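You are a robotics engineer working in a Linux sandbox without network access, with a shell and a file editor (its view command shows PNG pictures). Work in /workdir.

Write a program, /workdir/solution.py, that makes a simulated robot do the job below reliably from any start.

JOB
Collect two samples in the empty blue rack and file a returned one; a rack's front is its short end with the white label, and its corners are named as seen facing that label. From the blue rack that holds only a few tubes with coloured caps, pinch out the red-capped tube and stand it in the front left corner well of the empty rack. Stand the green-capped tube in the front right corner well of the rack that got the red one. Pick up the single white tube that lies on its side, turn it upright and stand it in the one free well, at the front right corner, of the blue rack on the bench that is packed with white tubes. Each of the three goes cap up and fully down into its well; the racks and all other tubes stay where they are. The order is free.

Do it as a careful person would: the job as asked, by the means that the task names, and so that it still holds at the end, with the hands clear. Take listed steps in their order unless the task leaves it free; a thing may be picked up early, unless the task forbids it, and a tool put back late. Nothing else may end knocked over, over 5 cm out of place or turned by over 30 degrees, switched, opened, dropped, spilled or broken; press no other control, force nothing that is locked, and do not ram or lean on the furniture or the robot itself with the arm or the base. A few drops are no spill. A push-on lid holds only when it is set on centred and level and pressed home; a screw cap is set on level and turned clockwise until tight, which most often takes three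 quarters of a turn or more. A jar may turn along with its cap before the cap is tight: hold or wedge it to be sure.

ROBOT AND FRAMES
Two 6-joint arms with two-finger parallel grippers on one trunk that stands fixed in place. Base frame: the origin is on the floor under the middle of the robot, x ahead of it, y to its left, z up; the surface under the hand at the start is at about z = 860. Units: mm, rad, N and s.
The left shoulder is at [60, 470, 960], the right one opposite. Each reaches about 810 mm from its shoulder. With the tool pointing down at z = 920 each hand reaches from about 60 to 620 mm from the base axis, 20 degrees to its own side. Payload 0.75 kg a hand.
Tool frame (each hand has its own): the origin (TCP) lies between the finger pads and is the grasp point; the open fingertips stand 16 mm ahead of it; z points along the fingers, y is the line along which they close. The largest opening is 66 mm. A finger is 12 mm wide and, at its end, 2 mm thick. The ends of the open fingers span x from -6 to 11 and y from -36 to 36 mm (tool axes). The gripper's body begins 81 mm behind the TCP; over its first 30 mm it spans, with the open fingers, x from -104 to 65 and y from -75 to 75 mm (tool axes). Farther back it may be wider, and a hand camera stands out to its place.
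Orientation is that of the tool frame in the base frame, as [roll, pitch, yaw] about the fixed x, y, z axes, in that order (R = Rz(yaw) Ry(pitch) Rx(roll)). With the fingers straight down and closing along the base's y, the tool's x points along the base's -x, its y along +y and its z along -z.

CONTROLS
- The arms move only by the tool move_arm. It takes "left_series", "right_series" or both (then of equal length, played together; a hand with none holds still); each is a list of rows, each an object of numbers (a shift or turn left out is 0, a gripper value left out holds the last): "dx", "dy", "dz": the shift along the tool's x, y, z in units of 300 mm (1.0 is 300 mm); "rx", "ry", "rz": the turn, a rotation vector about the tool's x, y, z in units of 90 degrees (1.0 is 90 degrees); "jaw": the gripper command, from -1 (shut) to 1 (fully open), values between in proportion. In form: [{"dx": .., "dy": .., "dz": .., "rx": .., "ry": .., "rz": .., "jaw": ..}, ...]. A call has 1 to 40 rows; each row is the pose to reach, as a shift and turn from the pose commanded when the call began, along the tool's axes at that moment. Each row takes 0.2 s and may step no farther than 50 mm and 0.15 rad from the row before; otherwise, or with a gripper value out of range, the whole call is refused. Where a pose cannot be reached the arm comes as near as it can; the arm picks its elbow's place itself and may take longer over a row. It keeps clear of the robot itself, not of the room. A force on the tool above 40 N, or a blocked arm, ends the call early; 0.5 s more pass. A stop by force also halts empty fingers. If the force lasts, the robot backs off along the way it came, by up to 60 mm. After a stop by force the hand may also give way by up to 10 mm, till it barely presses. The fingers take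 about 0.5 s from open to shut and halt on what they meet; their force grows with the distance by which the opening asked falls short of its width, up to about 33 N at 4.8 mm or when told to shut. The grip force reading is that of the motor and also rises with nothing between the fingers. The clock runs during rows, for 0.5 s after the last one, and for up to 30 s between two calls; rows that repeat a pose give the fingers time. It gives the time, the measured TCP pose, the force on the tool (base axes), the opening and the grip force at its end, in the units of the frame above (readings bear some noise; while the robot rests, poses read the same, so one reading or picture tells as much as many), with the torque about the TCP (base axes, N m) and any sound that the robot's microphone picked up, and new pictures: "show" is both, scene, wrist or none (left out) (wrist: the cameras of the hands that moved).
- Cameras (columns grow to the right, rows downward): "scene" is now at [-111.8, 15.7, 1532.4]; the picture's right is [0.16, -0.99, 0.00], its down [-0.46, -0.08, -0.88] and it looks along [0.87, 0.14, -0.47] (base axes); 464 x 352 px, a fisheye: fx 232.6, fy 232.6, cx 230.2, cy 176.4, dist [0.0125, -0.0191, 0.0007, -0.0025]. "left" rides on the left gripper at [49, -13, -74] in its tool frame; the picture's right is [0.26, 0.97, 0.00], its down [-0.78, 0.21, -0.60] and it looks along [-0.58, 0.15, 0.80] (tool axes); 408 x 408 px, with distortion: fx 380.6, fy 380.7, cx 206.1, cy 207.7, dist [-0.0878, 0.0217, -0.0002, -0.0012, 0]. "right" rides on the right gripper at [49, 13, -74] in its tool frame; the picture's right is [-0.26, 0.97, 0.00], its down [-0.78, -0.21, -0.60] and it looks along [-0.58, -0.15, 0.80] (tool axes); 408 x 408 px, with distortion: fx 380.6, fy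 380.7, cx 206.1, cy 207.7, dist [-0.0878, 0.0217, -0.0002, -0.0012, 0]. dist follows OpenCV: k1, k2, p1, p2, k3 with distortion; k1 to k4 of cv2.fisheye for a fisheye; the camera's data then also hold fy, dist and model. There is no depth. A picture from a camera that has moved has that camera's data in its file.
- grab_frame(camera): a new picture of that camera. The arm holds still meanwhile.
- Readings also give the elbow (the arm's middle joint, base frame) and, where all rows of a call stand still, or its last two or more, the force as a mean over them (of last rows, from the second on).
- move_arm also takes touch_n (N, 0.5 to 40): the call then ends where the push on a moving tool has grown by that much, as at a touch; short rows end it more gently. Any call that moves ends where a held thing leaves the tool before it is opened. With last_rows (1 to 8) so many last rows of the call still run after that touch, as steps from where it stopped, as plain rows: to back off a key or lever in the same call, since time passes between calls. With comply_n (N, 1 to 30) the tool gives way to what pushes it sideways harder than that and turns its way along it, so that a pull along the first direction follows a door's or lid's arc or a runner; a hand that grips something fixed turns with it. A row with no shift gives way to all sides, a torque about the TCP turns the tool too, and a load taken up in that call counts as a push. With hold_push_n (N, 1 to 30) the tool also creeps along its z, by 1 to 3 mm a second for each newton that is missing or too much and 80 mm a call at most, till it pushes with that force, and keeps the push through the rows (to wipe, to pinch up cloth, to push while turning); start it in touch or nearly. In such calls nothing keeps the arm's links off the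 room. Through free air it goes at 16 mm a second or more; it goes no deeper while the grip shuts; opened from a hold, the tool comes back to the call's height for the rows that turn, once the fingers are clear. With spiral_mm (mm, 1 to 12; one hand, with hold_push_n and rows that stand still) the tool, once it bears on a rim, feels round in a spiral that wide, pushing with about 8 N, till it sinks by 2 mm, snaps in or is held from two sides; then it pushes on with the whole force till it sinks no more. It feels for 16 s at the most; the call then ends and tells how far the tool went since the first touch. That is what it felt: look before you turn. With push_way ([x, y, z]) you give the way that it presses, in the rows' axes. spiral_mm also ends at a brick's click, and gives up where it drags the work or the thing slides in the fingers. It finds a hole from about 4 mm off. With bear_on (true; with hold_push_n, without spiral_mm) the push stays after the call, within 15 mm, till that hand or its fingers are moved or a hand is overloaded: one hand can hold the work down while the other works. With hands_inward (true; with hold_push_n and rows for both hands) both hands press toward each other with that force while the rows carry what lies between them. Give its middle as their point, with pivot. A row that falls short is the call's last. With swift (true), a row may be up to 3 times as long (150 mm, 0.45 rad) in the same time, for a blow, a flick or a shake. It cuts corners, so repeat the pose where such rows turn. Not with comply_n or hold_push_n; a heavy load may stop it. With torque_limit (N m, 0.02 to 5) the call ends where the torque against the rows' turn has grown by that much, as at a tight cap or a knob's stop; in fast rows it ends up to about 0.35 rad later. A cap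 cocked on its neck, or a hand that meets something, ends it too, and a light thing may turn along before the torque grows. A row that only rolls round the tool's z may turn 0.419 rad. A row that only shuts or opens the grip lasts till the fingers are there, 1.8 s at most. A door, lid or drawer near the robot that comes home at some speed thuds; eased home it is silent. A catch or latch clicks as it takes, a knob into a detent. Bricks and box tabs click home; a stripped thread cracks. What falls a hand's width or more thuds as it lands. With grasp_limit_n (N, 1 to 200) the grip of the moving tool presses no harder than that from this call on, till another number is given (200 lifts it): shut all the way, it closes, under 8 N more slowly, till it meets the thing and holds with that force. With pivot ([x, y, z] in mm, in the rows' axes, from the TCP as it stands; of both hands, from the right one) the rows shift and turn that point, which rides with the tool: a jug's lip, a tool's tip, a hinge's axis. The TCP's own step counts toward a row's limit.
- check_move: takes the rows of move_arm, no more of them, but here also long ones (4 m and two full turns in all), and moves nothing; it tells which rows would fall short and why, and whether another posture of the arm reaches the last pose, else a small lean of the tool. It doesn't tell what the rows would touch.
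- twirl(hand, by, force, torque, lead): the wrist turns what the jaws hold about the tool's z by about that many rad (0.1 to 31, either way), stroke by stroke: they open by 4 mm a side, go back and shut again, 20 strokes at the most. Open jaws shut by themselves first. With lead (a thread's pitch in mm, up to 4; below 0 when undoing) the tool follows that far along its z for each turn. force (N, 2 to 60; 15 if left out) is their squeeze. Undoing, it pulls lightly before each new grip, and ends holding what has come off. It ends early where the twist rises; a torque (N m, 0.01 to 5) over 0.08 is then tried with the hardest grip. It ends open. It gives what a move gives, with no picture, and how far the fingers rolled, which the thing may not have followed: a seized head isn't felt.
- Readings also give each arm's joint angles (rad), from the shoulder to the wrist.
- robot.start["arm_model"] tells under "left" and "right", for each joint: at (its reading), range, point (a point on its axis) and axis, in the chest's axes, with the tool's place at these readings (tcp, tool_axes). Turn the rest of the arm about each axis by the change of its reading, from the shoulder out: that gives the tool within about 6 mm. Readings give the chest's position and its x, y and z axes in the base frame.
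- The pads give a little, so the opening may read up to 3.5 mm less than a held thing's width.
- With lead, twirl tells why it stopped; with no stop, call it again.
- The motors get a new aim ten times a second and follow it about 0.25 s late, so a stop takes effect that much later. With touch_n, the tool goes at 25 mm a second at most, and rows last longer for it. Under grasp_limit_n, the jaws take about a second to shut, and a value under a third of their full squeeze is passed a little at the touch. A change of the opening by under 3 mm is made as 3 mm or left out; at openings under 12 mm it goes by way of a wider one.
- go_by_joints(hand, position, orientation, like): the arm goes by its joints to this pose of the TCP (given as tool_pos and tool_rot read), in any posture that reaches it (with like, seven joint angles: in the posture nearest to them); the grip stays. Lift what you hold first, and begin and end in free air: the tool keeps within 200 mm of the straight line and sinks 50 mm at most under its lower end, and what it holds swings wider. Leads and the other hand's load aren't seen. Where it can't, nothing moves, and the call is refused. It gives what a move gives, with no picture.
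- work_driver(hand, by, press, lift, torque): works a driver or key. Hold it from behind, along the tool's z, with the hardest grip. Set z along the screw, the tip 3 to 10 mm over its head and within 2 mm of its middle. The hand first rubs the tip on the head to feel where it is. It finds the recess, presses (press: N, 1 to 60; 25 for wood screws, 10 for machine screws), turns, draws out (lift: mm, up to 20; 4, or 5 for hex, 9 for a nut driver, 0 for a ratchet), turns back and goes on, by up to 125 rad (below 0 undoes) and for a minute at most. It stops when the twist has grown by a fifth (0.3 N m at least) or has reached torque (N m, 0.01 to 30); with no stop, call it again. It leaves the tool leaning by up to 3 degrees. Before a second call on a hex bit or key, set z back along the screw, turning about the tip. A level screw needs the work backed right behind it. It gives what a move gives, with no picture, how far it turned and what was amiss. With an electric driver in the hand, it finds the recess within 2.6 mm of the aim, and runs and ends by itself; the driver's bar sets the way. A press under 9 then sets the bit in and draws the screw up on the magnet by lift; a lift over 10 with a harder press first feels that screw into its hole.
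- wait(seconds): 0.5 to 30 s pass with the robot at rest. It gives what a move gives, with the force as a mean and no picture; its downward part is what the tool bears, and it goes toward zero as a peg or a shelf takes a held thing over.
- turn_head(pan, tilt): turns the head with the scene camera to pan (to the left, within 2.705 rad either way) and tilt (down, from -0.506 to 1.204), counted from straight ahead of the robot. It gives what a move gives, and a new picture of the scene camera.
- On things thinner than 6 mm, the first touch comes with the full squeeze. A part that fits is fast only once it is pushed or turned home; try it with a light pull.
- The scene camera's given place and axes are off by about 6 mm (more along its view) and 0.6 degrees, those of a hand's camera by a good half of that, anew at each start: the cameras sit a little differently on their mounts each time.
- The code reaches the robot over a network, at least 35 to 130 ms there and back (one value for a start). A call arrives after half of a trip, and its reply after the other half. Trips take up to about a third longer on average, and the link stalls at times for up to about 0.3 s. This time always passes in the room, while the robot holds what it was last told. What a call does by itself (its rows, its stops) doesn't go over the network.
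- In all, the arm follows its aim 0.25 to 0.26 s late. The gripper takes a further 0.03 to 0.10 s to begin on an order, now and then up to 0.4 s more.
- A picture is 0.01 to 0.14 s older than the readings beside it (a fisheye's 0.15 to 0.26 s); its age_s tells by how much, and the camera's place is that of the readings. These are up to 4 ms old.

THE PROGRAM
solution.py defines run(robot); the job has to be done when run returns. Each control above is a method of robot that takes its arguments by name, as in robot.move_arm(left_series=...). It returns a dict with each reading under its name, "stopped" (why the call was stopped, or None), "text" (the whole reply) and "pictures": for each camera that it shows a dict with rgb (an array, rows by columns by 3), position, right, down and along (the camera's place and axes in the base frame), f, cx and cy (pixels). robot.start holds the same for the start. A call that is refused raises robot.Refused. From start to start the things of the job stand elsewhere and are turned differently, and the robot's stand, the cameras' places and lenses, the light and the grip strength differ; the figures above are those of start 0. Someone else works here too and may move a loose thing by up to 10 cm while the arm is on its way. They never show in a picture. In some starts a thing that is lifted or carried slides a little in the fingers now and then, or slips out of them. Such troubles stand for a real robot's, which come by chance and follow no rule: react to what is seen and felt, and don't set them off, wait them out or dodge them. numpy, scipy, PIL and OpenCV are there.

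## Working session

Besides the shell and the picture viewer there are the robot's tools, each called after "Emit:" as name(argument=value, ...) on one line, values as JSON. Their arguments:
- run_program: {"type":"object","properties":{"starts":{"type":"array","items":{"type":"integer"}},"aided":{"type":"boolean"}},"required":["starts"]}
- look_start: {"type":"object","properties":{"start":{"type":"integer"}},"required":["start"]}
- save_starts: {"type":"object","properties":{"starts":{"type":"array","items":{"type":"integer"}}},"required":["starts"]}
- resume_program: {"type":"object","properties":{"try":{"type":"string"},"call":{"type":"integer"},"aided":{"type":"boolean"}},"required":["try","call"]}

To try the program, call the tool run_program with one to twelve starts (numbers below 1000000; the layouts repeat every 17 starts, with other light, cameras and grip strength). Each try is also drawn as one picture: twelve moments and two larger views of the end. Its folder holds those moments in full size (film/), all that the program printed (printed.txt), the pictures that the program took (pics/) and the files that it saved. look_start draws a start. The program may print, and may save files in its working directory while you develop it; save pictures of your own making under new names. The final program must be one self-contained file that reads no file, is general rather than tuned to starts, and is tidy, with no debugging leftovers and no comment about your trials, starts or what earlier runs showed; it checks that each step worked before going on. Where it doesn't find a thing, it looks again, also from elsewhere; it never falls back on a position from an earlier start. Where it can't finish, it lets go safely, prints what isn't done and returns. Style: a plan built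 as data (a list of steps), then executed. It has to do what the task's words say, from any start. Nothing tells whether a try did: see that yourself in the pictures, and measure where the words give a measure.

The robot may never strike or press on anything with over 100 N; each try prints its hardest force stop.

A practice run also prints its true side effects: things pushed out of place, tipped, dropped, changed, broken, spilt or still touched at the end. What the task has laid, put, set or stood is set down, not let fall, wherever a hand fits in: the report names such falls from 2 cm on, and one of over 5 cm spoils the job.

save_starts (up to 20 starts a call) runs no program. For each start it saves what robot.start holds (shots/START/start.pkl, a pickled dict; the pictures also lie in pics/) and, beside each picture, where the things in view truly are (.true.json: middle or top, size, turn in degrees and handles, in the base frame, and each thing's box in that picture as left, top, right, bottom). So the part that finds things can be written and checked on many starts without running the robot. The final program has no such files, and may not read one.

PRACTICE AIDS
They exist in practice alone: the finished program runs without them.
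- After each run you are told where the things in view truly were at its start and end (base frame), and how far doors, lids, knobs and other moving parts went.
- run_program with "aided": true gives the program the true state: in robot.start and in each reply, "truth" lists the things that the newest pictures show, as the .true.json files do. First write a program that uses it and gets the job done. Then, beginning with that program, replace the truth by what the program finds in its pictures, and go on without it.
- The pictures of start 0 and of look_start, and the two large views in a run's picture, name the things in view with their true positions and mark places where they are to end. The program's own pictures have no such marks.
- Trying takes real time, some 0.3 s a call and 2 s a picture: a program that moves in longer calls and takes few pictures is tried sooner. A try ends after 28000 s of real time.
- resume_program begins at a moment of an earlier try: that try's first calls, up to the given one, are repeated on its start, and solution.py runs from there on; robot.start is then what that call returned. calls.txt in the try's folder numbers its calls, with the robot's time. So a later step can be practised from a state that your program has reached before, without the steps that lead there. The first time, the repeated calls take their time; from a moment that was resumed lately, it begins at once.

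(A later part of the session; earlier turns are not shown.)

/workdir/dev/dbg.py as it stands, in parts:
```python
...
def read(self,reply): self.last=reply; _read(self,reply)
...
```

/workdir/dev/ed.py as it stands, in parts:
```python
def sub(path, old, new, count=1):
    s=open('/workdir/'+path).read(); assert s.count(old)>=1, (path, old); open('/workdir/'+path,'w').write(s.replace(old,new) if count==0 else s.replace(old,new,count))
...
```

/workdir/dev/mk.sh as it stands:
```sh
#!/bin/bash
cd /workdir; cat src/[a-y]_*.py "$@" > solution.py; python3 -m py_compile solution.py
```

```bash
cd /workdir; cat src/d_world.py src/e_look.py
```

```text
# ---------------------------------------------------------------- what is known about the arms and the racks

HALF_TURN = level(0, 0, 0, np.pi)


@dataclass(eq=False)
class Rack:
    packed: bool
    slot: slice
    caps: dict = field(default_factory=dict)
    front_known: bool = False


class Map:
    """A Kalman filter over both arms' reading errors and the racks' places, fed with the sightings of racks."""

    ARM_SPREAD = np.array([0.015, 0.015, 0.02, 0.04, 0.035, 0.03, 3, 3, 2, 0.006, 0.006, 0.006])
    RACK_SPREAD = np.array([100, 100, 1.0])
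    SIGHTING_SPREAD = np.array([0.4, 0.4, 0.5, 0.004, 0.004, 0.002])

    def __init__(self, arms):
        self.slots = {arm: slice(12 * k, 12 * k + 12) for k, arm in enumerate(arms)}
        self.state = np.zeros(12 * len(arms))
        self.covariance = np.diag(np.tile(self.ARM_SPREAD, len(arms)) ** 2)
        self.racks = []

    def frame(self, rack, state=None):
        x, y, yaw = (self.state if state is None else state)[rack.slot]
        return level(x, y, RACK_Z, yaw)

    def add(self, packed, frame):
        rack = Rack(packed, slice(len(self.state), len(self.state) + 3))
        self.state, self.covariance = np.pad(self.state, (0, 3)), np.pad(self.covariance, (0, 3))
        self.racks.append(rack)
        self.relocate(rack, frame)
        return rack

    def relocate(self, rack, frame):
        self.state[rack.slot] = *frame[:2, 3], heading(frame[:, 0])
        self.covariance[rack.slot], self.covariance[:, rack.slot] = 0, 0
        self.covariance[rack.slot, rack.slot] = np.diag(self.RACK_SPREAD ** 2)

    def loosen(self, slot, spread):
        self.covariance[slot, slot] += np.diag(np.square(spread))

    def support(self, point):
        """The height of what lies under a point."""
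        for rack in self.racks:
            if (np.abs(carry(inverse(self.frame(rack)), point)[:2]) < RACK_HALF).all():
                return RACK_Z + CAP_Z * rack.packed
        return BENCH_Z

    def clearance(self, point):
        """The level distance from a point to the nearest rack."""
        return min(np.linalg.norm(np.maximum(np.abs(carry(inverse(self.frame(rack)), point)[:2]) - RACK_HALF, 0))
                   for rack in self.racks)

    def compare(self, arm, rack, sighting, state):
        """How far a sighting is from what this state predicts, how that depends on the state, and the sighting's noise."""
        def misfit(state):
            frame = self.frame(rack, state)
            predicted = arm.tool(sighting.picture.joints, state[self.slots[arm]]) @ arm.mount
            return difference(frame @ sighting.camera, predicted, frame[:3, 3])

        here, slope = misfit(state), np.zeros((6, len(state)))
        for k in np.r_[self.slots[arm], rack.slot]:
            slope[:, k] = (here - misfit(state + 1e-5 * (np.arange(len(state)) == k))) / 1e-5
        roughness = max(1.0, np.linalg.norm(sighting.camera[:3, 3]) / 220) ** 2 * max(1.0, 60 / sighting.marks)
        return here, slope, np.diag((roughness * self.SIGHTING_SPREAD) ** 2)

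    def surprise(self, arm, rack, sighting):
        """In standard deviations."""
        misfit, slope, noise = self.compare(arm, rack, sighting, self.state)
        return float(np.sqrt(misfit @ np.linalg.solve(slope @ self.covariance @ slope.T + noise, misfit)))

    def learn(self, arm, rack, sighting):
        state = self.state
        for _ in range(2):
            misfit, slope, noise = self.compare(arm, rack, sighting, state)
            gain = self.covariance @ slope.T @ np.linalg.inv(slope @ self.covariance @ slope.T + noise)
            state = self.state + gain @ (misfit + slope @ (state - self.state))
        self.state, self.covariance = state, self.covariance - gain @ slope @ self.covariance
        for each, slot in self.slots.items():
            each.errors = state[slot]

    def absorb(self, arm, rack, sighting):
        """Learns from a sighting, whose frame is first turned to agree with the rack's. The rack may have been moved."""
        seen = arm.camera(sighting.picture) @ inverse(sighting.camera)
        if seen[:3, 0] @ self.frame(rack)[:3, 0] < 0:
            sighting.camera, seen = HALF_TURN @ sighting.camera, seen @ HALF_TURN
        self.loosen(self.slots[arm], 0.02 * self.ARM_SPREAD)
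        self.loosen(rack.slot, [0.1, 0.1, 0.001])
        if self.surprise(arm, rack, sighting) > 5:
            rack.front_known &= apart(seen[:, 3], self.frame(rack)[:, 3]) < 8
            self.relocate(rack, seen)
        if self.surprise(arm, rack, sighting) > 5:
            self.loosen(self.slots[arm], 0.3 * self.ARM_SPREAD)
        self.learn(arm, rack, sighting)


# ---------------------------------------------------------------- moving about and looking

LEANS = np.arange(0, 0.8, 0.13)
SWINGS = np.arange(-6, 7) * 0.25
GAZE = np.array([-0.49, 0.0, 0.87])
BENCH_MIDDLE = np.array([400.0, 0.0, BENCH_Z])
BENCH_SPOTS = [np.array([x, y, BENCH_Z]) for x in (290, 420, 560) for y in (-320, -160, 0, 160, 320)]


class Scout:
    """Both arms, moved safely, and what their cameras find on the bench."""

    def __init__(self, robot):
        self.arms = [Arm(robot, "left"), Arm(robot, "right")]
        self.arms[0].other, self.arms[1].other = self.arms[::-1]
        self.map = Map(self.arms)
        self.racks = {}

    def centre(self, rack):
        return self.map.frame(rack)[:3, 3]

    def nearest_arm(self, point):
        return min(self.arms, key=lambda arm: apart(arm.chain.shoulder, point))

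    def rise(self, arm):
        for _ in range(3):
            if arm.lowest() < TRAVEL_Z - 5:
                arm.shift(UP * (TRAVEL_Z + 10 - arm.lowest()))

    def go(self, arm, tool, opening=None):
        """Travels to a pose above everything on the racks; the other arm makes room if its hand is empty."""
        self.rise(arm)
        if arm.other.held is None and arm.leeway(tool) < 20:
            self.park(arm.other)
        if not any(arm.sweep(tool, opening, pace) for pace in (1.0, 0.5, 0.3)):
            raise Trouble(f"the {arm.side} arm was stopped on its way")

    def park(self, arm):
        self.rise(arm)
        position = arm.chain.shoulder * [1, 0.8, 1] + [230, 0, 80]
        arm.sweep(pose(leaning(arm.bearing(position), 0.1), position))

    def view(self, arm, target, distance, bearing, lean=0.15):
        """The pose from which the arm's camera best sees a point, roughly along a bearing, and its cost."""
        eye = arm.mount[:3, 3]
        aim = eye + distance * unit(GAZE - [0, eye[1] / 120, 0])
        options = []
        for swing, tilt in product(SWINGS, LEANS):
            azimuth = arm.bearing(target) + swing
            tool = placed(leaning(azimuth, tilt), aim, target)
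            options.append((arm.strain(tool) + 1.5 * wrapped(azimuth - bearing) ** 2 + 3 * (tilt - lean) ** 2
                            + shortfall(carry(tool, FINGERTIP)[2], TRAVEL_Z + 10, 10), tool))
        other = arm.other
        for cost, tool in sorted(options, key=lambda option: option[0]):
            sight_line = np.c_[np.linspace(carry(tool, eye), target, 8)[:-2], np.zeros(6)]
            if other.held is None or (arm.leeway(tool) > 20 and gap(sight_line, other.bulk(other.tool())) > 15):
                return cost, tool
        return np.inf, None

    def look(self, arm, target, distance, bearing, lean=0.15):
        """A picture of a point; None if the arm cannot bring its camera there."""
        cost, tool = self.view(arm, target, distance, bearing, lean)
        if cost > 5:
            return None
        other = arm.other
        if other.held is None and gap(other.bulk(other.tool()), np.array([[*target, 170.0]])) < 0:
            self.park(other)
        self.go(arm, tool, FULL_OPENING if arm.held is None else None)
        return arm.picture()

    def scan(self, near):
        """Pictures of the bench, spot by spot from a point outward, and then again from other sides."""
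        for swing in (0, 0.7, -0.7):
            for spot in sorted(BENCH_SPOTS, key=lambda spot: apart(spot, near)):
                arm = self.nearest_arm(spot - [0, swing, 0])
                arm = arm if arm.held is None else arm.other
                picture = self.look(arm, spot, 330, arm.bearing(spot) + swing)
                if picture:
                    yield arm, picture

    def calibrate(self):
        """Finds each camera's seat from its own fingers, seen against the bench."""
        for arm in self.arms:
            fits = []
            for ahead, swing in ((440, 0.2), (380, -0.3), (380, 0.7)):
                spot = arm.chain.shoulder * [0, 0.65, 0] + [ahead, 0, BENCH_Z + 140]
                self.go(arm, pose(leaning(arm.bearing(spot) + swing, 0.2), spot))
                pictures = []
                for opening in (53, 33, 13):
                    arm.set_opening(opening)
                    pictures.append(arm.picture())
                fits.append(fit_mount(pictures, arm.given_mount))
                arm.mount, quality = max(fits, key=lambda fit: fit[1])
                if quality > 0.85:
                    break

    # ------------------------------------------------------------ racks

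    def identify(self, packed, sighting, seen):
        """The known rack that a sighting at this frame shows, going by its place and its coloured caps."""
        count = sum(name != "white" for name in read_caps([sighting]).values())

        def doubt(rack):
            known = sum(name != "white" for name in rack.caps.values())
            return apart(seen[:, 3], self.centre(rack)) + 20 * min(abs(count - known), 3)

        return min((rack for rack in self.map.racks if rack.packed == packed), key=doubt, default=None)

    def racks_in(self, arm, picture):
        camera = arm.camera(picture)
        return [(packed, sighting, camera @ inverse(sighting.camera)) for packed, sighting in search_racks(picture, camera)
                if sighting.marks >= 20]

    def sight(self, arm, rack, picture):
        """Finds a rack in a picture that shows most of it, and learns from that."""
        for packed, sighting, seen in self.racks_in(arm, picture) if picture else []:
            if self.identify(packed, sighting, seen) is rack and apart(seen[:, 3], self.centre(rack)) < 130:
                if sighting.margin > 2.5:
                    self.map.absorb(arm, rack, sighting)
                    return sighting
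        return None

    def study(self, rack):
        """Looks at a rack from several sides to learn its place, its caps and its front. Tells whether it is there."""
        sightings, votes = [], 0.0
        arms = [arm for arm in self.arms if arm.held is None]
        arms.sort(key=lambda arm: apart(arm.chain.shoulder, self.centre(rack)))
        if len(arms) == 1:
            self.park(arms[0].other)
        for arm, swings in [(arm, swings) for swings in ((0.3, -0.3), (0.9, -0.9)) for arm in arms]:
            for swing in swings:
                centre, lengthwise = self.centre(rack), heading(self.map.frame(rack)[:3, 1])
                to_end = wrapped(2 * (lengthwise - arm.bearing(centre))) / 2
                bearing = arm.bearing(centre) + swing + np.clip(to_end, -0.3, 0.3)
                distance = np.clip(apart(arm.chain.shoulder, centre) - 400, 235, 320)
                sighting = self.sight(arm, rack, self.look(arm, centre, distance, bearing, 0.2))
                if sighting:
                    sightings.append(sighting)
                    votes += label_vote(sighting) + (free_well_vote(sighting) if rack.packed else 0)
            if arm is arms[-1] and (not sightings or (len(sightings) >= 3 and (rack.front_known or abs(votes) > 0.9))):
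                break
        if len(sightings) < 2:
            return False
        if not rack.front_known and votes < -0.2:
            self.map.state[rack.slot.stop - 1] += np.pi
            sightings = [replace(sighting, camera=HALF_TURN @ sighting.camera) for sighting in sightings]
        rack.front_known = True
        rack.caps = {} if rack.packed else read_caps(sightings)
        return True

    def find_racks(self):
        """Finds the packed rack, the source rack with its coloured caps and the empty one."""
        for arm, picture in self.scan(BENCH_MIDDLE):
            for packed, _, seen in self.racks_in(arm, picture):
                if any(apart(seen[:, 3], self.centre(rack)) < 70 for rack in self.map.racks):
                    continue
                rack = self.map.add(packed, seen)
                if self.study(rack):
                    self.racks["packed" if packed else "source" if set(rack.caps.values()) - {"white"} else "empty"] = rack
                self.map.racks = list(self.racks.values())
            if len(self.racks) == 3:
                return
        raise Trouble(f"only these racks were found: {', '.join(self.racks) or 'none'}")

    def refind(self, rack):
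        """Studies a rack anew, and searches for it if it is gone from its place."""
        if self.study(rack):
            return
        for arm, picture in self.scan(self.centre(rack)):
            for packed, sighting, seen in self.racks_in(arm, picture):
                if self.identify(packed, sighting, seen) is rack:
                    self.map.relocate(rack, seen)
                    rack.front_known = False
                    if self.study(rack):
                        return
        raise Lost("a rack is nowhere to be seen")

    def track(self, arm, rack, frame):
        """Looks at a rack that is within a few millimetres of this frame. Gives the sighting and the rack's frame as
        this hand sees it. If too little of the rack shows, the sighting has no marks and the frame stays."""
        picture = arm.picture()
        expected = inverse(frame) @ arm.camera(picture)
        sighting = track_rack(picture, expected, rack.packed) or Sighting(picture, expected, 0)
        return sighting, arm.camera(picture) @ inverse(sighting.camera)

    # ------------------------------------------------------------ loose tubes

    def bars_in(self, view):
        return [bar for support in (BENCH_Z, RACK_Z) for bar in search_bars(view.picture, view.camera, support + TUBE_RADIUS)[:8]
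                if self.map.support(middle_of(bar)) == support and bar_merits(view, bar).any()]

    def inspect(self, arm, bar):
        """Looks at a bar from several sides. If it is a lying tube, gives its pose and its cap's colour."""
        seen, merits = [], np.zeros(2)
        for swing in (0.5, -0.5, 1.2, -1.2):
            middle = middle_of(bar)
            picture = self.look(arm, middle, 170, arm.bearing(middle) + swing, 0.0)
            view = picture and View(picture, arm.camera(picture), WHOLE)
            near = [each for each in (self.bars_in(view) if view else [])
                    if np.linalg.norm(middle_of(each) - middle) < (8 if seen else 30)]
            if near:
                bar = near[0] if near[0][:3, 2] @ bar[:3, 2] > 0 else flipped(near[0])
                seen.append((view, bar))
                merits += bar_merits(view, bar)
            if (swing < 0 and not seen) or (len(seen) >= 2 and abs(merits[0] - merits[1]) > 0.3):
                break
        if len(seen) < 2:
            return None
        colours = []
        for view, bar in seen:
            tube, _ = measure_lying(view, flipped(bar) if merits.argmax() else bar, 1.8)
            colours.append(colour_name(np.median(sample(view.picture.rgb, view.project(on_skin(tube, view.camera, [39, 40, 41]))), 0)))
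        return tube, next((name for name in ("red", "green") if name in colours), "white")

    def candidates(self, near, looks):
        """Bars in so many pictures of the bench; those that seem to lie on a rack come last."""
        on_racks = []
        for arm, picture in islice(self.scan(near), looks):
            for bar in self.bars_in(View(picture, arm.camera(picture), WHOLE)):
                if bar[2, 3] > RACK_Z:
                    on_racks.append(bar)
                else:
                    yield bar
        yield from on_racks

    def find_lying(self, colour, near, looks):
        """Searches for a lying tube with this cap colour."""
        rejected = []
        for bar in self.candidates(near, looks):
            middle = middle_of(bar)
            if sum(apart(middle, place) < 15 for place in rejected) < 2:
                found = self.inspect(self.nearest_arm(middle), bar)
                if found and found[1] == colour:
                    return found[0]
                rejected.append(middle)
        return None
```

```bash
cd /workdir; cat src/f_hands.py src/g_job.py
```

```text
# ---------------------------------------------------------------- handling tubes

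CAP_GRIP, BODY_GRIP = TUBE_LENGTH - 9, 13.0
LEANS_ALONG = np.arange(-3, 6) * 0.13
AZIMUTHS = np.arange(36) * np.pi / 18
PINCH_BALLS = np.array([(x, side * (PINCH_OPENING / 2 + y), z, radius) for side in (-1, 1)
                        for x, y, z, radius in ((4, 1, 12, 5), (3, 3, 2, 8), (1, 5, -10, 12))])


def hold(lean, height):
    """A tube's pose in the tool frame if leaning fingers have taken it from above, with their tips at this height on it."""
    return inverse(placed(leaning(0, lean), FINGERTIP, UP * height))


class Crew(Scout):
    """Picks tubes up, passes them from hand to hand and stands them in wells."""

    def crowding(self, tool, rack, well):
        """How near the open fingers come to the other tubes of a rack."""
        caps = [(*carry(self.map.frame(rack), well_centre(each, CAP_Z - 4)), 5.0) for each in rack.caps if each != well]
        fingers = np.c_[carry(tool, PINCH_BALLS[:, :3]), PINCH_BALLS[:, 3]]
        return shortfall(gap(fingers, np.array(caps)), 3, 2) if caps else 0.0

    def standing_pose(self, arm, held, rack, well):
        """The best tool pose for a tube that is held like this and stands in a well, and its cost."""
        foot = carry(self.map.frame(rack), well_centre(well, -WELL_DEPTH))
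        tools = [level(*foot, yaw) @ inverse(held) for yaw in AZIMUTHS]
        inward = unit(self.centre(rack) - foot)
        costs = [arm.strain(tool) + arm.strain(shifted(tool, UP * 60)) + self.crowding(tool, rack, well)
                 + 0.3 * (1 + tool[:3, 0] @ inward) for tool in tools]
        return min(costs), tools[int(np.argmin(costs))]

    def best_hold(self, arm, *places):
        """The hold by the cap that best suits all these wells, each given with its rack, and its cost."""
        cost, lean = min((sum(self.standing_pose(arm, hold(lean, CAP_GRIP), *place)[0] for place in places)
                          + 2 * (lean - 0.2) ** 2, lean) for lean in LEANS[1:])
        return cost, hold(lean, CAP_GRIP)

    def vantage(self, rack, well, tool):
        """A point at travel height from which a hand that is turned like this sees much of the rack."""
        ahead = toward(heading(-tool[:3, 0]))
        centre, point = self.centre(rack), carry(self.map.frame(rack), well_centre(well))
        point = point - 20 * ahead if rack.packed or (centre - point) @ ahead > 25 else centre - 35 * ahead
        return point + UP * (TRAVEL_Z - RACK_Z)

    # ------------------------------------------------------------ picking up

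    def pick_standing(self, colour, rack, well, goal):
        """Pinches a tube out of its well, with a grip that also suits the well it is to go to."""
        holds = {arm: self.best_hold(arm, (rack, well), goal) for arm in self.arms}
        arm = min(holds, key=lambda arm: holds[arm][0])
        rotation = self.standing_pose(arm, holds[arm][1], rack, well)[1][:3, :3]
        self.go(arm, placed(rotation, FINGERTIP, self.vantage(rack, well, rotation) + UP * 15), PINCH_OPENING)
        far, frame = self.track(arm, rack, self.map.frame(rack))
        if not far.marks:
            raise Trouble("the rack is not where it was", rack)
        arm.poise(placed(rotation, FINGERTIP, carry(frame, well_centre(well, CAP_Z + 26))))
        arm.descend(FINGERTIP, carry(frame, well_centre(well, CAP_Z)), (19, 13))
        near, frame = self.track(arm, rack, frame)
        names = [cap_colour(sighting, well) for sighting in (far, near)]
        if colour not in names and (any(names) or whole_wells_off(far, rack.packed)):
            raise Trouble(f"the {colour} cap is not where it was", rack)
        if not arm.descend(FINGERTIP, carry(frame, well_centre(well, CAP_Z)), (7, 2, -4, CAP_GRIP - TUBE_LENGTH)):
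            raise Trouble("the fingers met something on their way down", rack)
        if not arm.grip(frame @ pose(None, well_centre(well, -WELL_DEPTH))):
            raise Trouble("the fingers did not close on the tube", rack)
        del rack.caps[well]
        self.map.loosen(rack.slot, [1, 1, 0.02])
        self.draw_out(arm)

    def draw_out(self, arm):
        """Lifts the held tube straight up until it is clear of its well, and then on to travel height."""
        foot = carry(arm.tool(), arm.held[:3, 3])
        for height in np.arange(foot[2] + 8, RACK_Z + 8, 8):
            arm.creep(arm.held[:3, 3], np.r_[foot[:2], height])
        self.rise(arm)

    def lying_pose(self, arm, tube):
        """The best tool pose for taking a lying tube by its lower body, and its cost.
        Fingers that close at a twist to the tube turn it into line."""
        options = []
        for half_turn, twist, lean, bank in product((0, np.pi), (-0.45, 0, 0.45), LEANS_ALONG, np.linspace(-0.3, 0.3, 5)):
            rotation = leaning(heading(tube[:3, 2]) + twist, lean) @ turn([bank, 0, half_turn])
            depth = 2.6 - 4 * abs(lean) - abs(bank) * PINCH_OPENING / 4
            tool = placed(rotation, FINGERTIP, on_axis(tube, BODY_GRIP) - UP * depth)
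            room = min(self.map.clearance(ball) - radius for ball, radius in zip(carry(tool, PINCH_BALLS[:, :3]), PINCH_BALLS[:, 3]))
            options.append((arm.strain(tool) + 0.3 * half_turn + 4 * twist ** 2 + 3 * (lean - 0.13) ** 2 + 20 * bank ** 2
                            + (shortfall(room, 1, 3) if tube[2, 3] < RACK_Z else 0), tool))
        return min(options, key=lambda option: option[0])

    def pick_lying(self, arm, tube):
        """Takes a lying tube by its lower body, with the fingertips just above or lightly on what it lies on."""
        _, tool = self.lying_pose(arm, tube)
        self.go(arm, shifted(tool, UP * (TRAVEL_Z + 15 - carry(tool, FINGERTIP)[2])), PINCH_OPENING)
        arm.sweep(shifted(tool, UP * 45))
        for heights in ((37, 29, 22), (16, 11, 6)):
            picture = arm.picture()
            moved, quality = measure_lying(View(picture, arm.camera(picture), WHOLE), tube, 3.0)
            if quality < 0.55:
                raise Trouble("the lying tube is not where it was")
            tool, tube = shifted(tool, on_axis(moved, BODY_GRIP) - on_axis(tube, BODY_GRIP)), moved
            if not arm.descend(FINGERTIP, carry(tool, FINGERTIP), heights):
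                raise Trouble("the fingers met something on their way down")
        arm.descend(FINGERTIP, carry(tool, FINGERTIP), (2.5, 0))
        if not arm.grip(tube):
            raise Trouble("the fingers did not close on the tube")
        self.rise(arm)

    def lay_down(self, arm):
        """Lays the held tube on a free spot of the bench beside the racks. Held by its cap, it is set down aslant."""
        front = min(self.centre(rack)[0] for rack in self.map.racks)
        spots = [np.array([front + x, y, BENCH_Z]) for x in range(0, 121, 20) for y in range(-300, 301, 20)]
        spot = min(spots, key=lambda spot: abs(apart(arm.chain.shoulder, spot) - 400) / 50 + abs(spot[1]) / 200
                   + shortfall(self.map.clearance(spot), 70, 10))
        tilt, point = (0.7, arm.held[:3, 3]) if arm.holds_cap() else (np.pi / 2, on_axis(arm.held, BODY_GRIP))
        tools = [placed(turn(UP * yaw) @ turn([0, tilt, 0]) @ turn(UP * roll) @ arm.held[:3, :3].T, point, spot + UP * 3)
                 for yaw, roll in product(AZIMUTHS[::3], AZIMUTHS)]
        tool = min(tools, key=lambda tool: arm.strain(tool) + 30 * tool[2, 2])
        self.go(arm, shifted(tool, UP * (TRAVEL_Z - BENCH_Z)))
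        arm.sweep(shifted(tool, UP * 30))
        arm.descend(point, spot + UP * 3, (23, 17, 12, 8, 4, 1))
        arm.release()
        self.rise(arm)
        return spot

    # ------------------------------------------------------------ from hand to hand

    def meeting(self, giver, wanted):
        """Tool poses of both arms in which the other one holds the giver's tube as wanted."""
        taker, start = giver.other, carry(giver.tool(), FINGERTIP)

        def poses(values):
            tube = pose(turn(UP * values[3]) @ turn([0, values[4], 0]), values[:3] * 100)
            return tube @ level(0, 0, 0, values[5]) @ inverse(giver.held), tube @ level(0, 0, 0, values[6]) @ inverse(wanted)

        def cost(values):
            giving, taking = poses(values)
            stand_off = shifted(taking, -taking[:3, 2] * 60)
            bulks = giver.bulk(giving, False), taker.bulk(taking, False)
            lowest = min(values[2] * 100, *((bulk[:, 2] - bulk[:, 3]).min() for bulk in bulks))
            return (giver.strain(giving) + taker.strain(taking) + taker.strain(stand_off) + shortfall(gap(*bulks), 45, 10)
                    + shortfall(lowest, TRAVEL_Z + 10, 10) + shortfall(self.map.clearance(values[:3] * 100), 40, 40)
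                    + (np.linalg.norm(values[:3] * 100 - start) / 200) ** 2)

        middle = np.r_[start[0], np.clip(start[1], -130, 130), TRAVEL_Z + 30] / 100
        seeds = [np.r_[middle, heading(taker.chain.shoulder - middle * 100) + swing, 0.9, rolls]
                 for swing in (-0.4, 0.4) for rolls in product(AZIMUTHS[::6], repeat=2)]
        fits = [minimize(cost, seed, method="BFGS", options=dict(maxiter=25)) for seed in sorted(seeds, key=cost)[:3]]
        return poses(min(fits, key=lambda fit: fit.fun).x)

    def hand_over(self, giver, wanted):
        """The other hand takes the tube by its cap, so that it can hold it upright."""
        taker, (giving, taking) = giver.other, self.meeting(giver, wanted)
        self.park(taker)
        self.go(giver, giving)
        tube = giver.tool() @ giver.held
        taking = shifted(taking, on_axis(tube, CAP_GRIP) - carry(taking, FINGERTIP))
        self.go(taker, shifted(taking, tube[:3, 2] * 110), PINCH_OPENING + 6)
        views = []
        for height, aside in ((42, 25), (42, -25), (26, 0)):
            taker.sweep(shifted(taking, tube[:3, 2] * height + taking[:3, 1] * aside))
            picture = taker.picture()
            views.append(View(picture, inverse(giver.tool()) @ taker.camera(picture), UPPER_PART, 0.8))
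        held, qualities = measure_tube(views, giver.held, BODY_GRIP, (2.2, 2.2, 4, 0.06, 0.09, 0.01))
        if (qualities > 0.65).sum() < 2:
            taker.shift(tube[:3, 2] * 60)
            raise Trouble("the tube was not seen clearly in the other hand")
        for height in (17, 12, 7, 3, 0):
            taker.creep(FINGERTIP, on_axis(giver.tool() @ held, CAP_GRIP + height))
        if not taker.grip(giver.tool() @ held):
            taker.shift(tube[:3, 2] * 60)
            raise Trouble("the other hand did not get hold of the tube")
        giver.release()
        giver.shift(-giver.tool()[:3, 2] * 50)
        self.park(giver)

    # ------------------------------------------------------------ standing a tube in a well

    def post_spotter(self, arm, rack, well, swing):
        """Sets the other hand's camera to watch the well from the side. Gives the rack's frame as that hand sees it."""
        spotter = arm.other
        target = carry(self.map.frame(rack), 0.6 * well_centre(well) + UP * 10)
        across = heading(-arm.tool()[:3, 0]) + np.pi / 2
        bearing = spotter.bearing(target) + 0.6 * wrapped(2 * (across - spotter.bearing(target))) / 2 + swing
        distance = np.clip(apart(spotter.chain.shoulder, target) - 400, 260, 340)
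        sighting = self.sight(spotter, rack, self.look(spotter, target, distance, bearing, 0.4))
        if sighting is None or not rack.front_known:
            raise Trouble("the rack is not where it was", rack)
        return spotter.camera(sighting.picture) @ inverse(sighting.camera)

    def watch(self, arm, rack, frames):
        """A view of the held tube's lower part in the rack's frame. frames holds that frame as each hand last saw it."""
        sighting, frames[arm] = self.track(arm, rack, frames[arm])
        if arm.held is None and (sighting.marks < 20 or whole_wells_off(sighting, rack.packed)):
            raise Trouble("the rack has been moved", rack)
        return View(sighting.picture, sighting.camera, LOWER_PART, 0.25 if sighting.marks else 0.5)

    def gauge(self, arm, rack, frames):
        """The held tube's pose in the tool frame, by its own camera and the spotter's; None unless both see it clearly."""
        views = [self.watch(each, rack, frames) for each in (arm.other, arm)]
        tool = inverse(frames[arm]) @ arm.tool()
        tube, qualities = measure_tube(views, tool @ pinched(arm.held), CAP_GRIP + 2, (2, 0.5, 3.5, 0.025, 0.13, 0.01))
        return inverse(tool) @ tube if qualities.min() > 0.6 and qualities.max() > 0.8 else None

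    def line_up(self, arm, rack, well, swing):
        """Brings the held tube upright just over a well, measuring it on the way. Gives the rack's frames."""
        _, tool = self.standing_pose(arm, arm.held, rack, well)
        self.go(arm, placed(tool[:3, :3], arm.held[:3, 3], self.vantage(rack, well, tool)))
        frames = {arm.other: self.post_spotter(arm, rack, well, swing), arm: self.map.frame(rack)}
        first = self.gauge(arm, rack, frames)
        if first is None:
            raise Trouble("the tube was not seen clearly in the fingers")
        arm.held, mouth = first, carry(frames[arm], well_centre(well))
        upright = turn(np.cross(arm.tool()[:3, :3] @ first[:3, 2], frames[arm][:3, 2])) @ arm.tool()[:3, :3]
        arm.poise(placed(upright, first[:3, 3], mouth + UP * (CAP_Z + 22)))
        if not arm.descend(first[:3, 3], mouth, (34, 28, 23) if rack.packed else (34, 28, 23, 17, 12)):
            raise Trouble("the tube met something on its way down")
        second = self.gauge(arm, rack, frames)
        if second is not None:
            arm.held = second
            if np.linalg.norm(second[:3, 3] - first[:3, 3]) > 2.5:
                raise Trouble("the tube has slid in the fingers")
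            arm.held = shifted(second, 0.3 * (first[:3, 3] - second[:3, 3]))
        return frames

    def insert(self, arm, rack, well, swing):
        """Lowers the held tube into a well as far as the fingers can go, and lets go."""
        frames = self.line_up(arm, rack, well, swing)
        foot, mouth = arm.held[:3, 3], carry(frames[arm], well_centre(well))
        self.map.loosen(rack.slot, [1.5, 1.5, 0.03])
        if not arm.descend(foot, mouth, (17, 12) * rack.packed + (8, 5, 2, -2.5, -6)):
            raise Trouble("the tube landed on the well's rim")
        self.watch(arm.other, rack, frames)
        fingers_above_foot = (arm.tool()[:3, :3] @ (FINGERTIP - foot))[2]
        depth = min(WELL_DEPTH - 1.5, fingers_above_foot - 2.5 - CAP_Z * rack.packed)
        arm.descend(foot, mouth, np.linspace(-6, -depth, int(depth / 6) + 1)[1:])
        arm.release()
        self.rise(arm)

    def seating(self, colour, rack, well):
        """How much too high the tube stands in the well; None if no such cap is seen there."""
        target = carry(self.map.frame(rack), 0.5 * well_centre(well))
        arm = self.nearest_arm(target)
        for swing in (0, 0.6, -0.6):
            sighting = self.sight(arm, rack, self.look(arm, target, 200, arm.bearing(target) + swing, 0.0))
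            excess = sighting and cap_excess(sighting, well)
            if excess is not None and (rack.packed or excess > 2.5 or cap_colour(sighting, well) == colour):
                return excess
        return None

    def press_home(self, rack, well):
        """Pushes a tube that stands too high down with the shut fingertips."""
        arm = self.nearest_arm(carry(self.map.frame(rack), well_centre(well)))
        _, tool = self.standing_pose(arm, hold(0.1, TUBE_LENGTH), rack, well)
        self.go(arm, shifted(tool, UP * 60), 0)
        arm.sweep(shifted(tool, UP * 32))
        _, frame = self.track(arm, rack, self.map.frame(rack))
        arm.descend(FINGERTIP, carry(frame, well_centre(well, CAP_Z)), (25, 19, 14, 10, 7, 4, 1))
        self.rise(arm)


# ---------------------------------------------------------------- the job

ATTEMPTS = 16
TRIES_PER_GRIP = 6
OUT_OF_REACH = 8
SEATED = 1.2


class Job(Crew):
    """The steps of the plan, each with its checks and second tries."""

    def __init__(self, robot):
        super().__init__(robot)
        self.last_seen = {}

    def holder(self):
        return next((arm for arm in self.arms if arm.held is not None), None)

    def destination(self, arm, goal):
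        """The goal if this arm reaches it, else a spare well from which the other arm can take the tube on."""
        return goal if self.best_hold(arm, goal)[0] < OUT_OF_REACH else (self.racks["empty"], SPARE_WELL)

    def fetch(self, colour, goal):
        """Gets the tube with this cap colour into a hand, from wherever it stands or lies."""
        roles = ("source", "empty") if colour != "white" else ("empty",) if colour in self.last_seen else ()
        for looks in (0, 6, 45):
            tube = self.find_lying(colour, self.last_seen.get(colour, BENCH_MIDDLE), looks)
            if tube is not None:
                self.last_seen[colour] = middle_of(tube)
                costs = {arm: self.lying_pose(arm, tube)[0] + 3 * (self.destination(arm.other, goal) != goal) for arm in self.arms}
                return self.pick_lying(min(costs, key=costs.get), tube)
            for rack in (self.racks[role] for role in roles if role in self.racks):
                if looks:
                    self.refind(rack)
                for well, name in rack.caps.items():
                    if name == colour:
                        self.last_seen[colour] = self.centre(rack)
                        return self.pick_standing(colour, rack, well, goal)
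        raise Lost(f"no tube with a {colour} cap was found")

    def deliver(self, colour, goal, swing):
        """Stands the tube that a hand holds in its well, or in a spare one on the way there. Gives that place."""
        arm = self.holder()
        if not arm.holds_cap():
            self.hand_over(arm, self.best_hold(arm.other, self.destination(arm.other, goal))[1])
            arm = arm.other
        rack, well = self.destination(arm, goal)
        self.insert(arm, rack, well, swing)
        self.last_seen[colour] = self.centre(rack)
        if not self.stands(colour, rack, well, True):
            raise Trouble("it does not stand in its well", rack)
        return rack, well

    def stands(self, colour, rack, well, just_released):
        """Whether the tube stands fully down in the well. One that may stand too high is pressed home."""
        excess = self.seating(colour, rack, well)
        if just_released if excess is None else excess > SEATED:
            self.press_home(rack, well)
            excess = self.seating(colour, rack, well)
        if excess is None or excess > SEATED:
            return False
        rack.caps[well] = colour
        return True

    def file_tube(self, colour, role, well):
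        """Sees to it that the tube with this cap colour stands fully down in a well."""
        if role not in self.racks:
            raise Trouble(f"the {role} rack was not found")
        goal, doubtful, tries = (self.racks[role], well), None, 0
        for _ in range(ATTEMPTS):
            try:
                for arm in self.arms:
                    self.rise(arm)
                if doubtful:
                    self.refind(doubtful)
                    doubtful = None
                if self.holder() and tries >= TRIES_PER_GRIP:
                    self.last_seen[colour] = self.lay_down(self.holder())
                if not self.holder():
                    if colour in self.last_seen and self.stands(colour, *goal, False):
                        return
                    self.fetch(colour, goal)
                    tries = 0
                tries += 1
                if self.deliver(colour, goal, (0, 0.4, -0.4)[(tries - 1) % 3]) == goal:
                    return
            except Lost:
                raise
            except Trouble as trouble:
                print(f"The {colour} tube: {trouble}.")
                doubtful = trouble.rack or doubtful
                if isinstance(trouble, Slipped):
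                    self.last_seen[colour] = trouble.place
        raise Trouble("too many attempts failed")

    def clear_hands(self):
        for arm in sorted(self.arms, key=lambda arm: arm.held is None):
            if arm.held is not None:
                self.lay_down(arm)
            self.park(arm)


@dataclass(frozen=True)
class Step:
    title: str
    action: object
    arguments: tuple = ()


SAMPLES = [
    Step("stand the red-capped tube in the empty rack's front left well", Job.file_tube, ("red", "empty", FRONT_LEFT)),
    Step("stand the green-capped tube in the same rack's front right well", Job.file_tube, ("green", "empty", FRONT_RIGHT)),
]

# The samples' steps come twice: the second time they only check, unless something is amiss.
PLAN = [
    Step("calibrate the hand cameras", Job.calibrate),
    Step("find the three racks", Job.find_racks),
    *SAMPLES,
    Step("stand the lying white tube in the packed rack's free well", Job.file_tube, ("white", "packed", FRONT_RIGHT)),
    *SAMPLES,
    Step("take the hands clear", Job.clear_hands),
]


def run(robot):
    job, undone = Job(robot), {}
    for step in PLAN:
        try:
            step.action(job, *step.arguments)
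            undone.pop(step, None)
        except Trouble as trouble:
            undone[step] = trouble
            with suppress(Trouble):
                job.clear_hands()
    for step, trouble in undone.items():
        print(f"Not done: {step.title} ({trouble}).")
    if not undone:
        print("All three tubes stand in their wells.")
```

```bash
cd /workdir; cat dev/dbg.py dev/sm.py dev/lg.sh dev/ed.py dev/v.py
```

```text
# ===== DEBUG (not part of the final program)
import pickle, time, functools, traceback
np.set_printoptions(suppress=True,precision=1,linewidth=200)
PICS=[]; LOG=[]; DEPTH=[0]; NOW=[0.0]; STACK=[]; TRUTH={}; CALLS=[0]
def log(*a): LOG.append('%6.1f #%d '%(NOW[0],CALLS[0])+'  '*len(STACK)+' '.join(str(x) for x in a))
def brief(x):
    if isinstance(x,Arm): return x.side
    if isinstance(x,Rack): return 'rack%d%s'%((x.slot.start-24)//3,'P'*x.packed)
    if isinstance(x,Picture): return 'pic%d'%x.index
    if isinstance(x,Sighting): return 'S(%s n%d m%.1f)'%(brief(x.picture),x.marks,x.margin)
    if isinstance(x,View): return brief(x.picture)
    if isinstance(x,dict): return '{}'
    if isinstance(x,np.ndarray) and x.shape==(4,4): return 'P(%s z%s)'%(x[:3,3],np.array2string(x[:3,2],precision=2))
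    if isinstance(x,(tuple,list)): return '('+','.join(brief(y) for y in x)+')'
    if isinstance(x,(float,np.floating)): return '%.2f'%x
    if isinstance(x,Scout): return ''
    return str(x).replace('\n','')
def spy(owner,name,enter=True,args=True):
    f=getattr(owner,name) if owner else globals()[name]
    @functools.wraps(f)
    def g(*a,**k):
        head=name+(brief(a) if args else '')
        if enter: log(head); STACK.append(name)
        try: r=f(*a,**k)
        except Exception as e:
            if enter: STACK.pop()
            log(name,'RAISED',repr(e)); raise
        if enter: STACK.pop()
        if r is not None or not enter: log((name if enter else head),'->',brief(r))
        return r
    if owner: setattr(owner,name,g)
    else: globals()[name]=g
for n in 'calibrate study find_racks refind inspect find_lying pick_standing pick_lying lay_down hand_over post_spotter gauge insert deliver seating press_home fetch file_tube clear_hands'.split():
    if hasattr(Job,n): spy(Job,n)
for n in 'sight meeting'.split(): spy(Job,n,False)
spy(None,'fit_mount',False,False); spy(None,'label_vote',False); spy(None,'cap_excess',False)
_picture=Arm.picture
def picture(self):
    p=_picture(self); p.index=len(PICS); d=dict(p.__dict__); d['rgb']=d['rgb'].astype(np.uint8); d.pop('grey')
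    PICS.append(dict(tag=(STACK or ['-'])[-1],side=self.side,pic=d,mount=self.mount,tool=self.tool(),held=self.held,traces=[],racks=[],truth=[t for t in TRUTH.get('t',[]) if t['name']!='sample tube'])); return p
Arm.picture=picture
_measure=measure_tube
def measure_tube(views,guess,*a):
    r=_measure(views,guess,*a)
    for v,q in zip(views,r[1]): PICS[v.picture.index]['traces'].append(dict(camera=v.camera,guess=guess,tube=r[0],span=v.span,slack=v.slack,args=a,quality=q,group=[w.picture.index for w in views]))
    if STACK[-1] in ('gauge','hand_over','pick_lying'):
        d=inverse(guess)@r[0]; log('measure',brief(views),'q',np.array2string(r[1],precision=2),'foot',d[:3,3],'cap',on_axis(d,42)-UP*42)
    return r
_track=track_rack
def track_rack(picture,camera,packed,*a):
    r=_track(picture,camera,packed,*a); PICS[picture.index]['racks'].append(dict(prior=camera,camera=r and r.camera,packed=packed,marks=r and r.marks))
    if (not a or a[0] is not ANYWHERE) and (r is None or np.abs(difference(r.camera,camera,np.zeros(3))[:3]).max()>0.8): log('track_rack',brief(r),r and difference(r.camera,camera,np.zeros(3))*[1,1,1,1e3,1e3,1e3])
    return r
_read=Arm.read
def read(self,reply): self.last=reply; _read(self,reply)
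Arm.read=read
_descend=Arm.descend; _sink=Arm.sink; SINK=[]
def sink(self,point,goal,steer):
    r=_sink(self,point,goal,steer); e=(carry(self.tool(),point)-goal)@turn(UP*self.joints[0]); SINK.append('%.0f:%.1f,%.1f,%.1f'%(goal[2]-self.goalz,*e)); return r
def descend(self,point,goal,heights):
    SINK.clear(); self.goalz=goal[2]; r=None
    try: r=_descend(self,point,goal,heights)
    finally: log('descend',' '.join(SINK),'Fz%.0f'%self.last[self.side+'_wrist_force'][2],'' if r else 'BLOCKED')
    return r
Arm.sink=sink; Arm.descend=descend
_creep=Arm.creep
def creep(self,point,goal,*a):
    r=_creep(self,point,goal,*a); log('creep z%.1f'%goal[2],r,'F',np.round(self.last[self.side+'_wrist_force'])); return r
Arm.creep=creep
_surprise=Map.surprise
def surprise(self,arm,rack,s):
    r=_surprise(self,arm,rack,s); PICS[s.picture.index]['surprise']=r
    if r>3: log('surprise %.1f'%r,arm.side,brief(rack),self.compare(arm,rack,s,self.state)[0]*[1,1,1,1e3,1e3,1e3])
    return r
Map.surprise=surprise
_sweep=Arm.sweep
def sweep(self,*a,**k):
    r=_sweep(self,*a,**k); d=self.reading[:3,3]-self.command[:3,3]
    if np.linalg.norm(d)>25: log('LAG',self.side,d)
    return r
Arm.sweep=sweep
_grip=Arm.grip
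def grip(self,tube):
    try: return _grip(self,tube)
    finally: log('grip',self.opening,self.last[self.side+'_gripper_force'],brief(self.held),'joints',np.array2string(self.joints,precision=2))
Arm.grip=grip
PLACES={}
def note_truth(T):
    for t in T:
        p=np.array(t.get('centre',t.get('top',[0,0,0])),float); n=t['name']
        if n!='sample tube' and ('tube' in n and 'reader' not in n or 'rack' in n):
            if n in PLACES and np.linalg.norm(PLACES[n]-p)>3 and ('rack' in n or p[2]<892 and PLACES[n][2]<892): log('TRUTH',n,PLACES[n],'->',p)
            if n not in PLACES or np.linalg.norm(PLACES[n]-p)>3: PLACES[n]=p
TIME_CAP=700
class TimeUp(Exception): pass
class Proxy:
    def __init__(s,r): s.r=r; s.start=r.start; s.Refused=r.Refused
    def __getattr__(s,n):
        f=getattr(s.r,n)
        def g(*a,**k):
            r=f(*a,**k); CALLS[0]+=1; TRUTH['t']=r.get('truth',[]); note_truth(TRUTH['t']); NOW[0]=r.get('time_s',NOW[0])
            if NOW[0]>TIME_CAP: raise TimeUp()
            if r.get('stopped'): log('STOPPED',r['stopped'],'|',r['text'][:300].replace('\n',' '))
            for line in r.get('text','').split('\n'):
                if 'sound' in line.lower() or 'heard' in line.lower(): log('TEXT',line)
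            return r
        return g
_run=run
def run(robot):
    try: _run(Proxy(robot))
    except TimeUp: print("TIME CAP")
    except Exception: LOG.append(traceback.format_exc()); print(traceback.format_exc()[-400:])
    finally:
        open('log.txt','w').write('\n'.join(LOG)+'\n'); pickle.dump(PICS,open('pics.pkl','wb'))
import sys,glob,pickle,re,numpy as np
for d in sorted(glob.glob('/workdir/runs/%s_*'%sys.argv[1]),key=lambda d:int(d.split('start')[1])):
    L=pickle.load(open(d+'/pics.pkl','rb')); T={}
    for l in L:
        for t in l['truth']: T[t['name']]=t
    out=[]
    for a,b,z in (('red capped tube','empty rack well a1',881),('green capped tube','empty rack well h1',881),('stray tube','full rack well h1',883)):
        if a in T and b in T:
            e=np.array(T[a]['centre'])-[*T[b]['top'][:2],z]; out.append('ok' if np.abs(e[:2]).max()<2.1 and abs(e[2])<.6 and T[a]['tilt']<6 else 'BAD%s t%s'%(e,T[a]['tilt']))
        else: out.append('?')
    log=open(d+'/log.txt').read().split('\n')
    cnt=lambda s: sum(s in x and '->' not in x and 'RAISED' not in x for x in log)
    moved=[re.sub(' +',' ',x) for x in log if 'TRUTH' in x and np.linalg.norm(np.diff(np.array(re.findall(r'-?\d+\.',x.split('TRUTH')[1]),float)[-6:].reshape(2,3),axis=0)[0,:2])>8]
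    print(d.split('/')[-1],out,'pics',len(L),'press',cnt('press_home('),'inspect',cnt('inspect('),'refind',cnt('refind('),'STOP',cnt('STOPPED'),'LAG',cnt('LAG'),'surprise',cnt('surprise'),moved[:3])
#!/bin/bash
# lg.sh RUN from-pattern lines width [extra exclude]
grep -v '^ *File\|~~\|label_vote\|park(\|  track(\|rewatch(' /workdir/runs/$1*/log.txt | sed -n "/$2/,\$p" | grep -v "spotter\|gauge(\|sight(\|cap_excess.*None\|${5:-zzzz}" | sed 's/  */ /g' | cut -c1-${4:-150} | head -${3:-80}
def sub(path, old, new, count=1):
    s=open('/workdir/'+path).read(); assert s.count(old)>=1, (path, old); open('/workdir/'+path,'w').write(s.replace(old,new) if count==0 else s.replace(old,new,count))
def between(path, start, end, new):
    s=open('/workdir/'+path).read(); i=s.index(start); j=s.index(end,i) if end else len(s); open('/workdir/'+path,'w').write(s[:i]+new+s[j:])
A,B,C,D,E,F,G=['src/'+n+'.py' for n in 'a_geom b_vision c_arm d_world e_look f_hands g_job'.split()]
# usage: v.py RUN cols scale idx [t]   (t: crops of the traces)
import sys; A=sys.argv[1:]; sys.argv=sys.argv[:1]
exec(open('/workdir/dev/pk.py').read())
def loadrun(run):
    d=glob.glob(f'/workdir/runs/{run}*')[0] if '_' not in run or not os.path.isdir('/workdir/runs/'+run) else '/workdir/runs/'+run
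    L=pickle.load(open(d+'/pics.pkl','rb'))
    for l in L: l['p']=unpack(l['pic'])
    return L
def crop(view,tube,size=130):
    px=tube_outline(view,tube)[0].reshape(-1,2); c=px.mean(0); half=max(22,np.abs(px-c).max()*1.3); k=size/2/half
    Mx=np.array([[k,0,size/2-k*c[0]],[0,k,size/2-k*c[1]]]); a=cv2.warpAffine(bgr(view.picture,0.8),Mx,(size,size),flags=cv2.INTER_CUBIC)
    for w in px: cv2.circle(a,tuple(np.round((Mx@[*w,1])*8).astype(int)),5,(0,0,255),-1,cv2.LINE_AA,3)
    return a[::-1,::-1]
if A:
    L=loadrun(A[0]); ims=[];lab=[]
    for i in eval('np.r_['+A[3].replace('N',str(len(L)))+']'):
        l=L[i]; p=l['p']; a=bgr(p,0.8)
        if len(A)>4:
            for t in l['traces'][-int(A[4]):]:
                ims.append(crop(View(p,t['camera'],t['span']),t['tube'])); lab.append(f"{i} {l['tag'][:4]} {t['quality']:.2f}")
            continue
        for r in l['racks']:
            if r['camera'] is not None: draw_rack(a,p,r['camera'],h=19*r['packed'])
            else: draw_rack(a,p,r['prior'],(255,0,255),h=19*r['packed'])
        for t in l['traces']:
            for q in View(p,t['camera'],t['span']).ends(t['tube']): cv2.circle(a,tuple(np.round(q).astype(int)),2,(0,0,255),-1)
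        ims.append(a[::-1,::-1]); lab.append(f"{i} {l['side'][0]} {l['tag']}")
    mont(ims,'/workdir/dev/m.png',int(A[1]),float(A[2]),lab)
```

```bash
cd /workdir; python3 - <<'E'
exec(open('dev/ed.py').read())
sub(F,"qualities.min() > 0.6 and qualities.max() > 0.8","qualities.min() > 0.57 and qualities.max() > 0.7")
E
dev/mk.sh dev/dbg.py; nproc; df -h /workdir | tail -1; du -sh runs
```

```text
2
/dev/vda        252G  3.9G   78G   5% /
2.3G	runs
```

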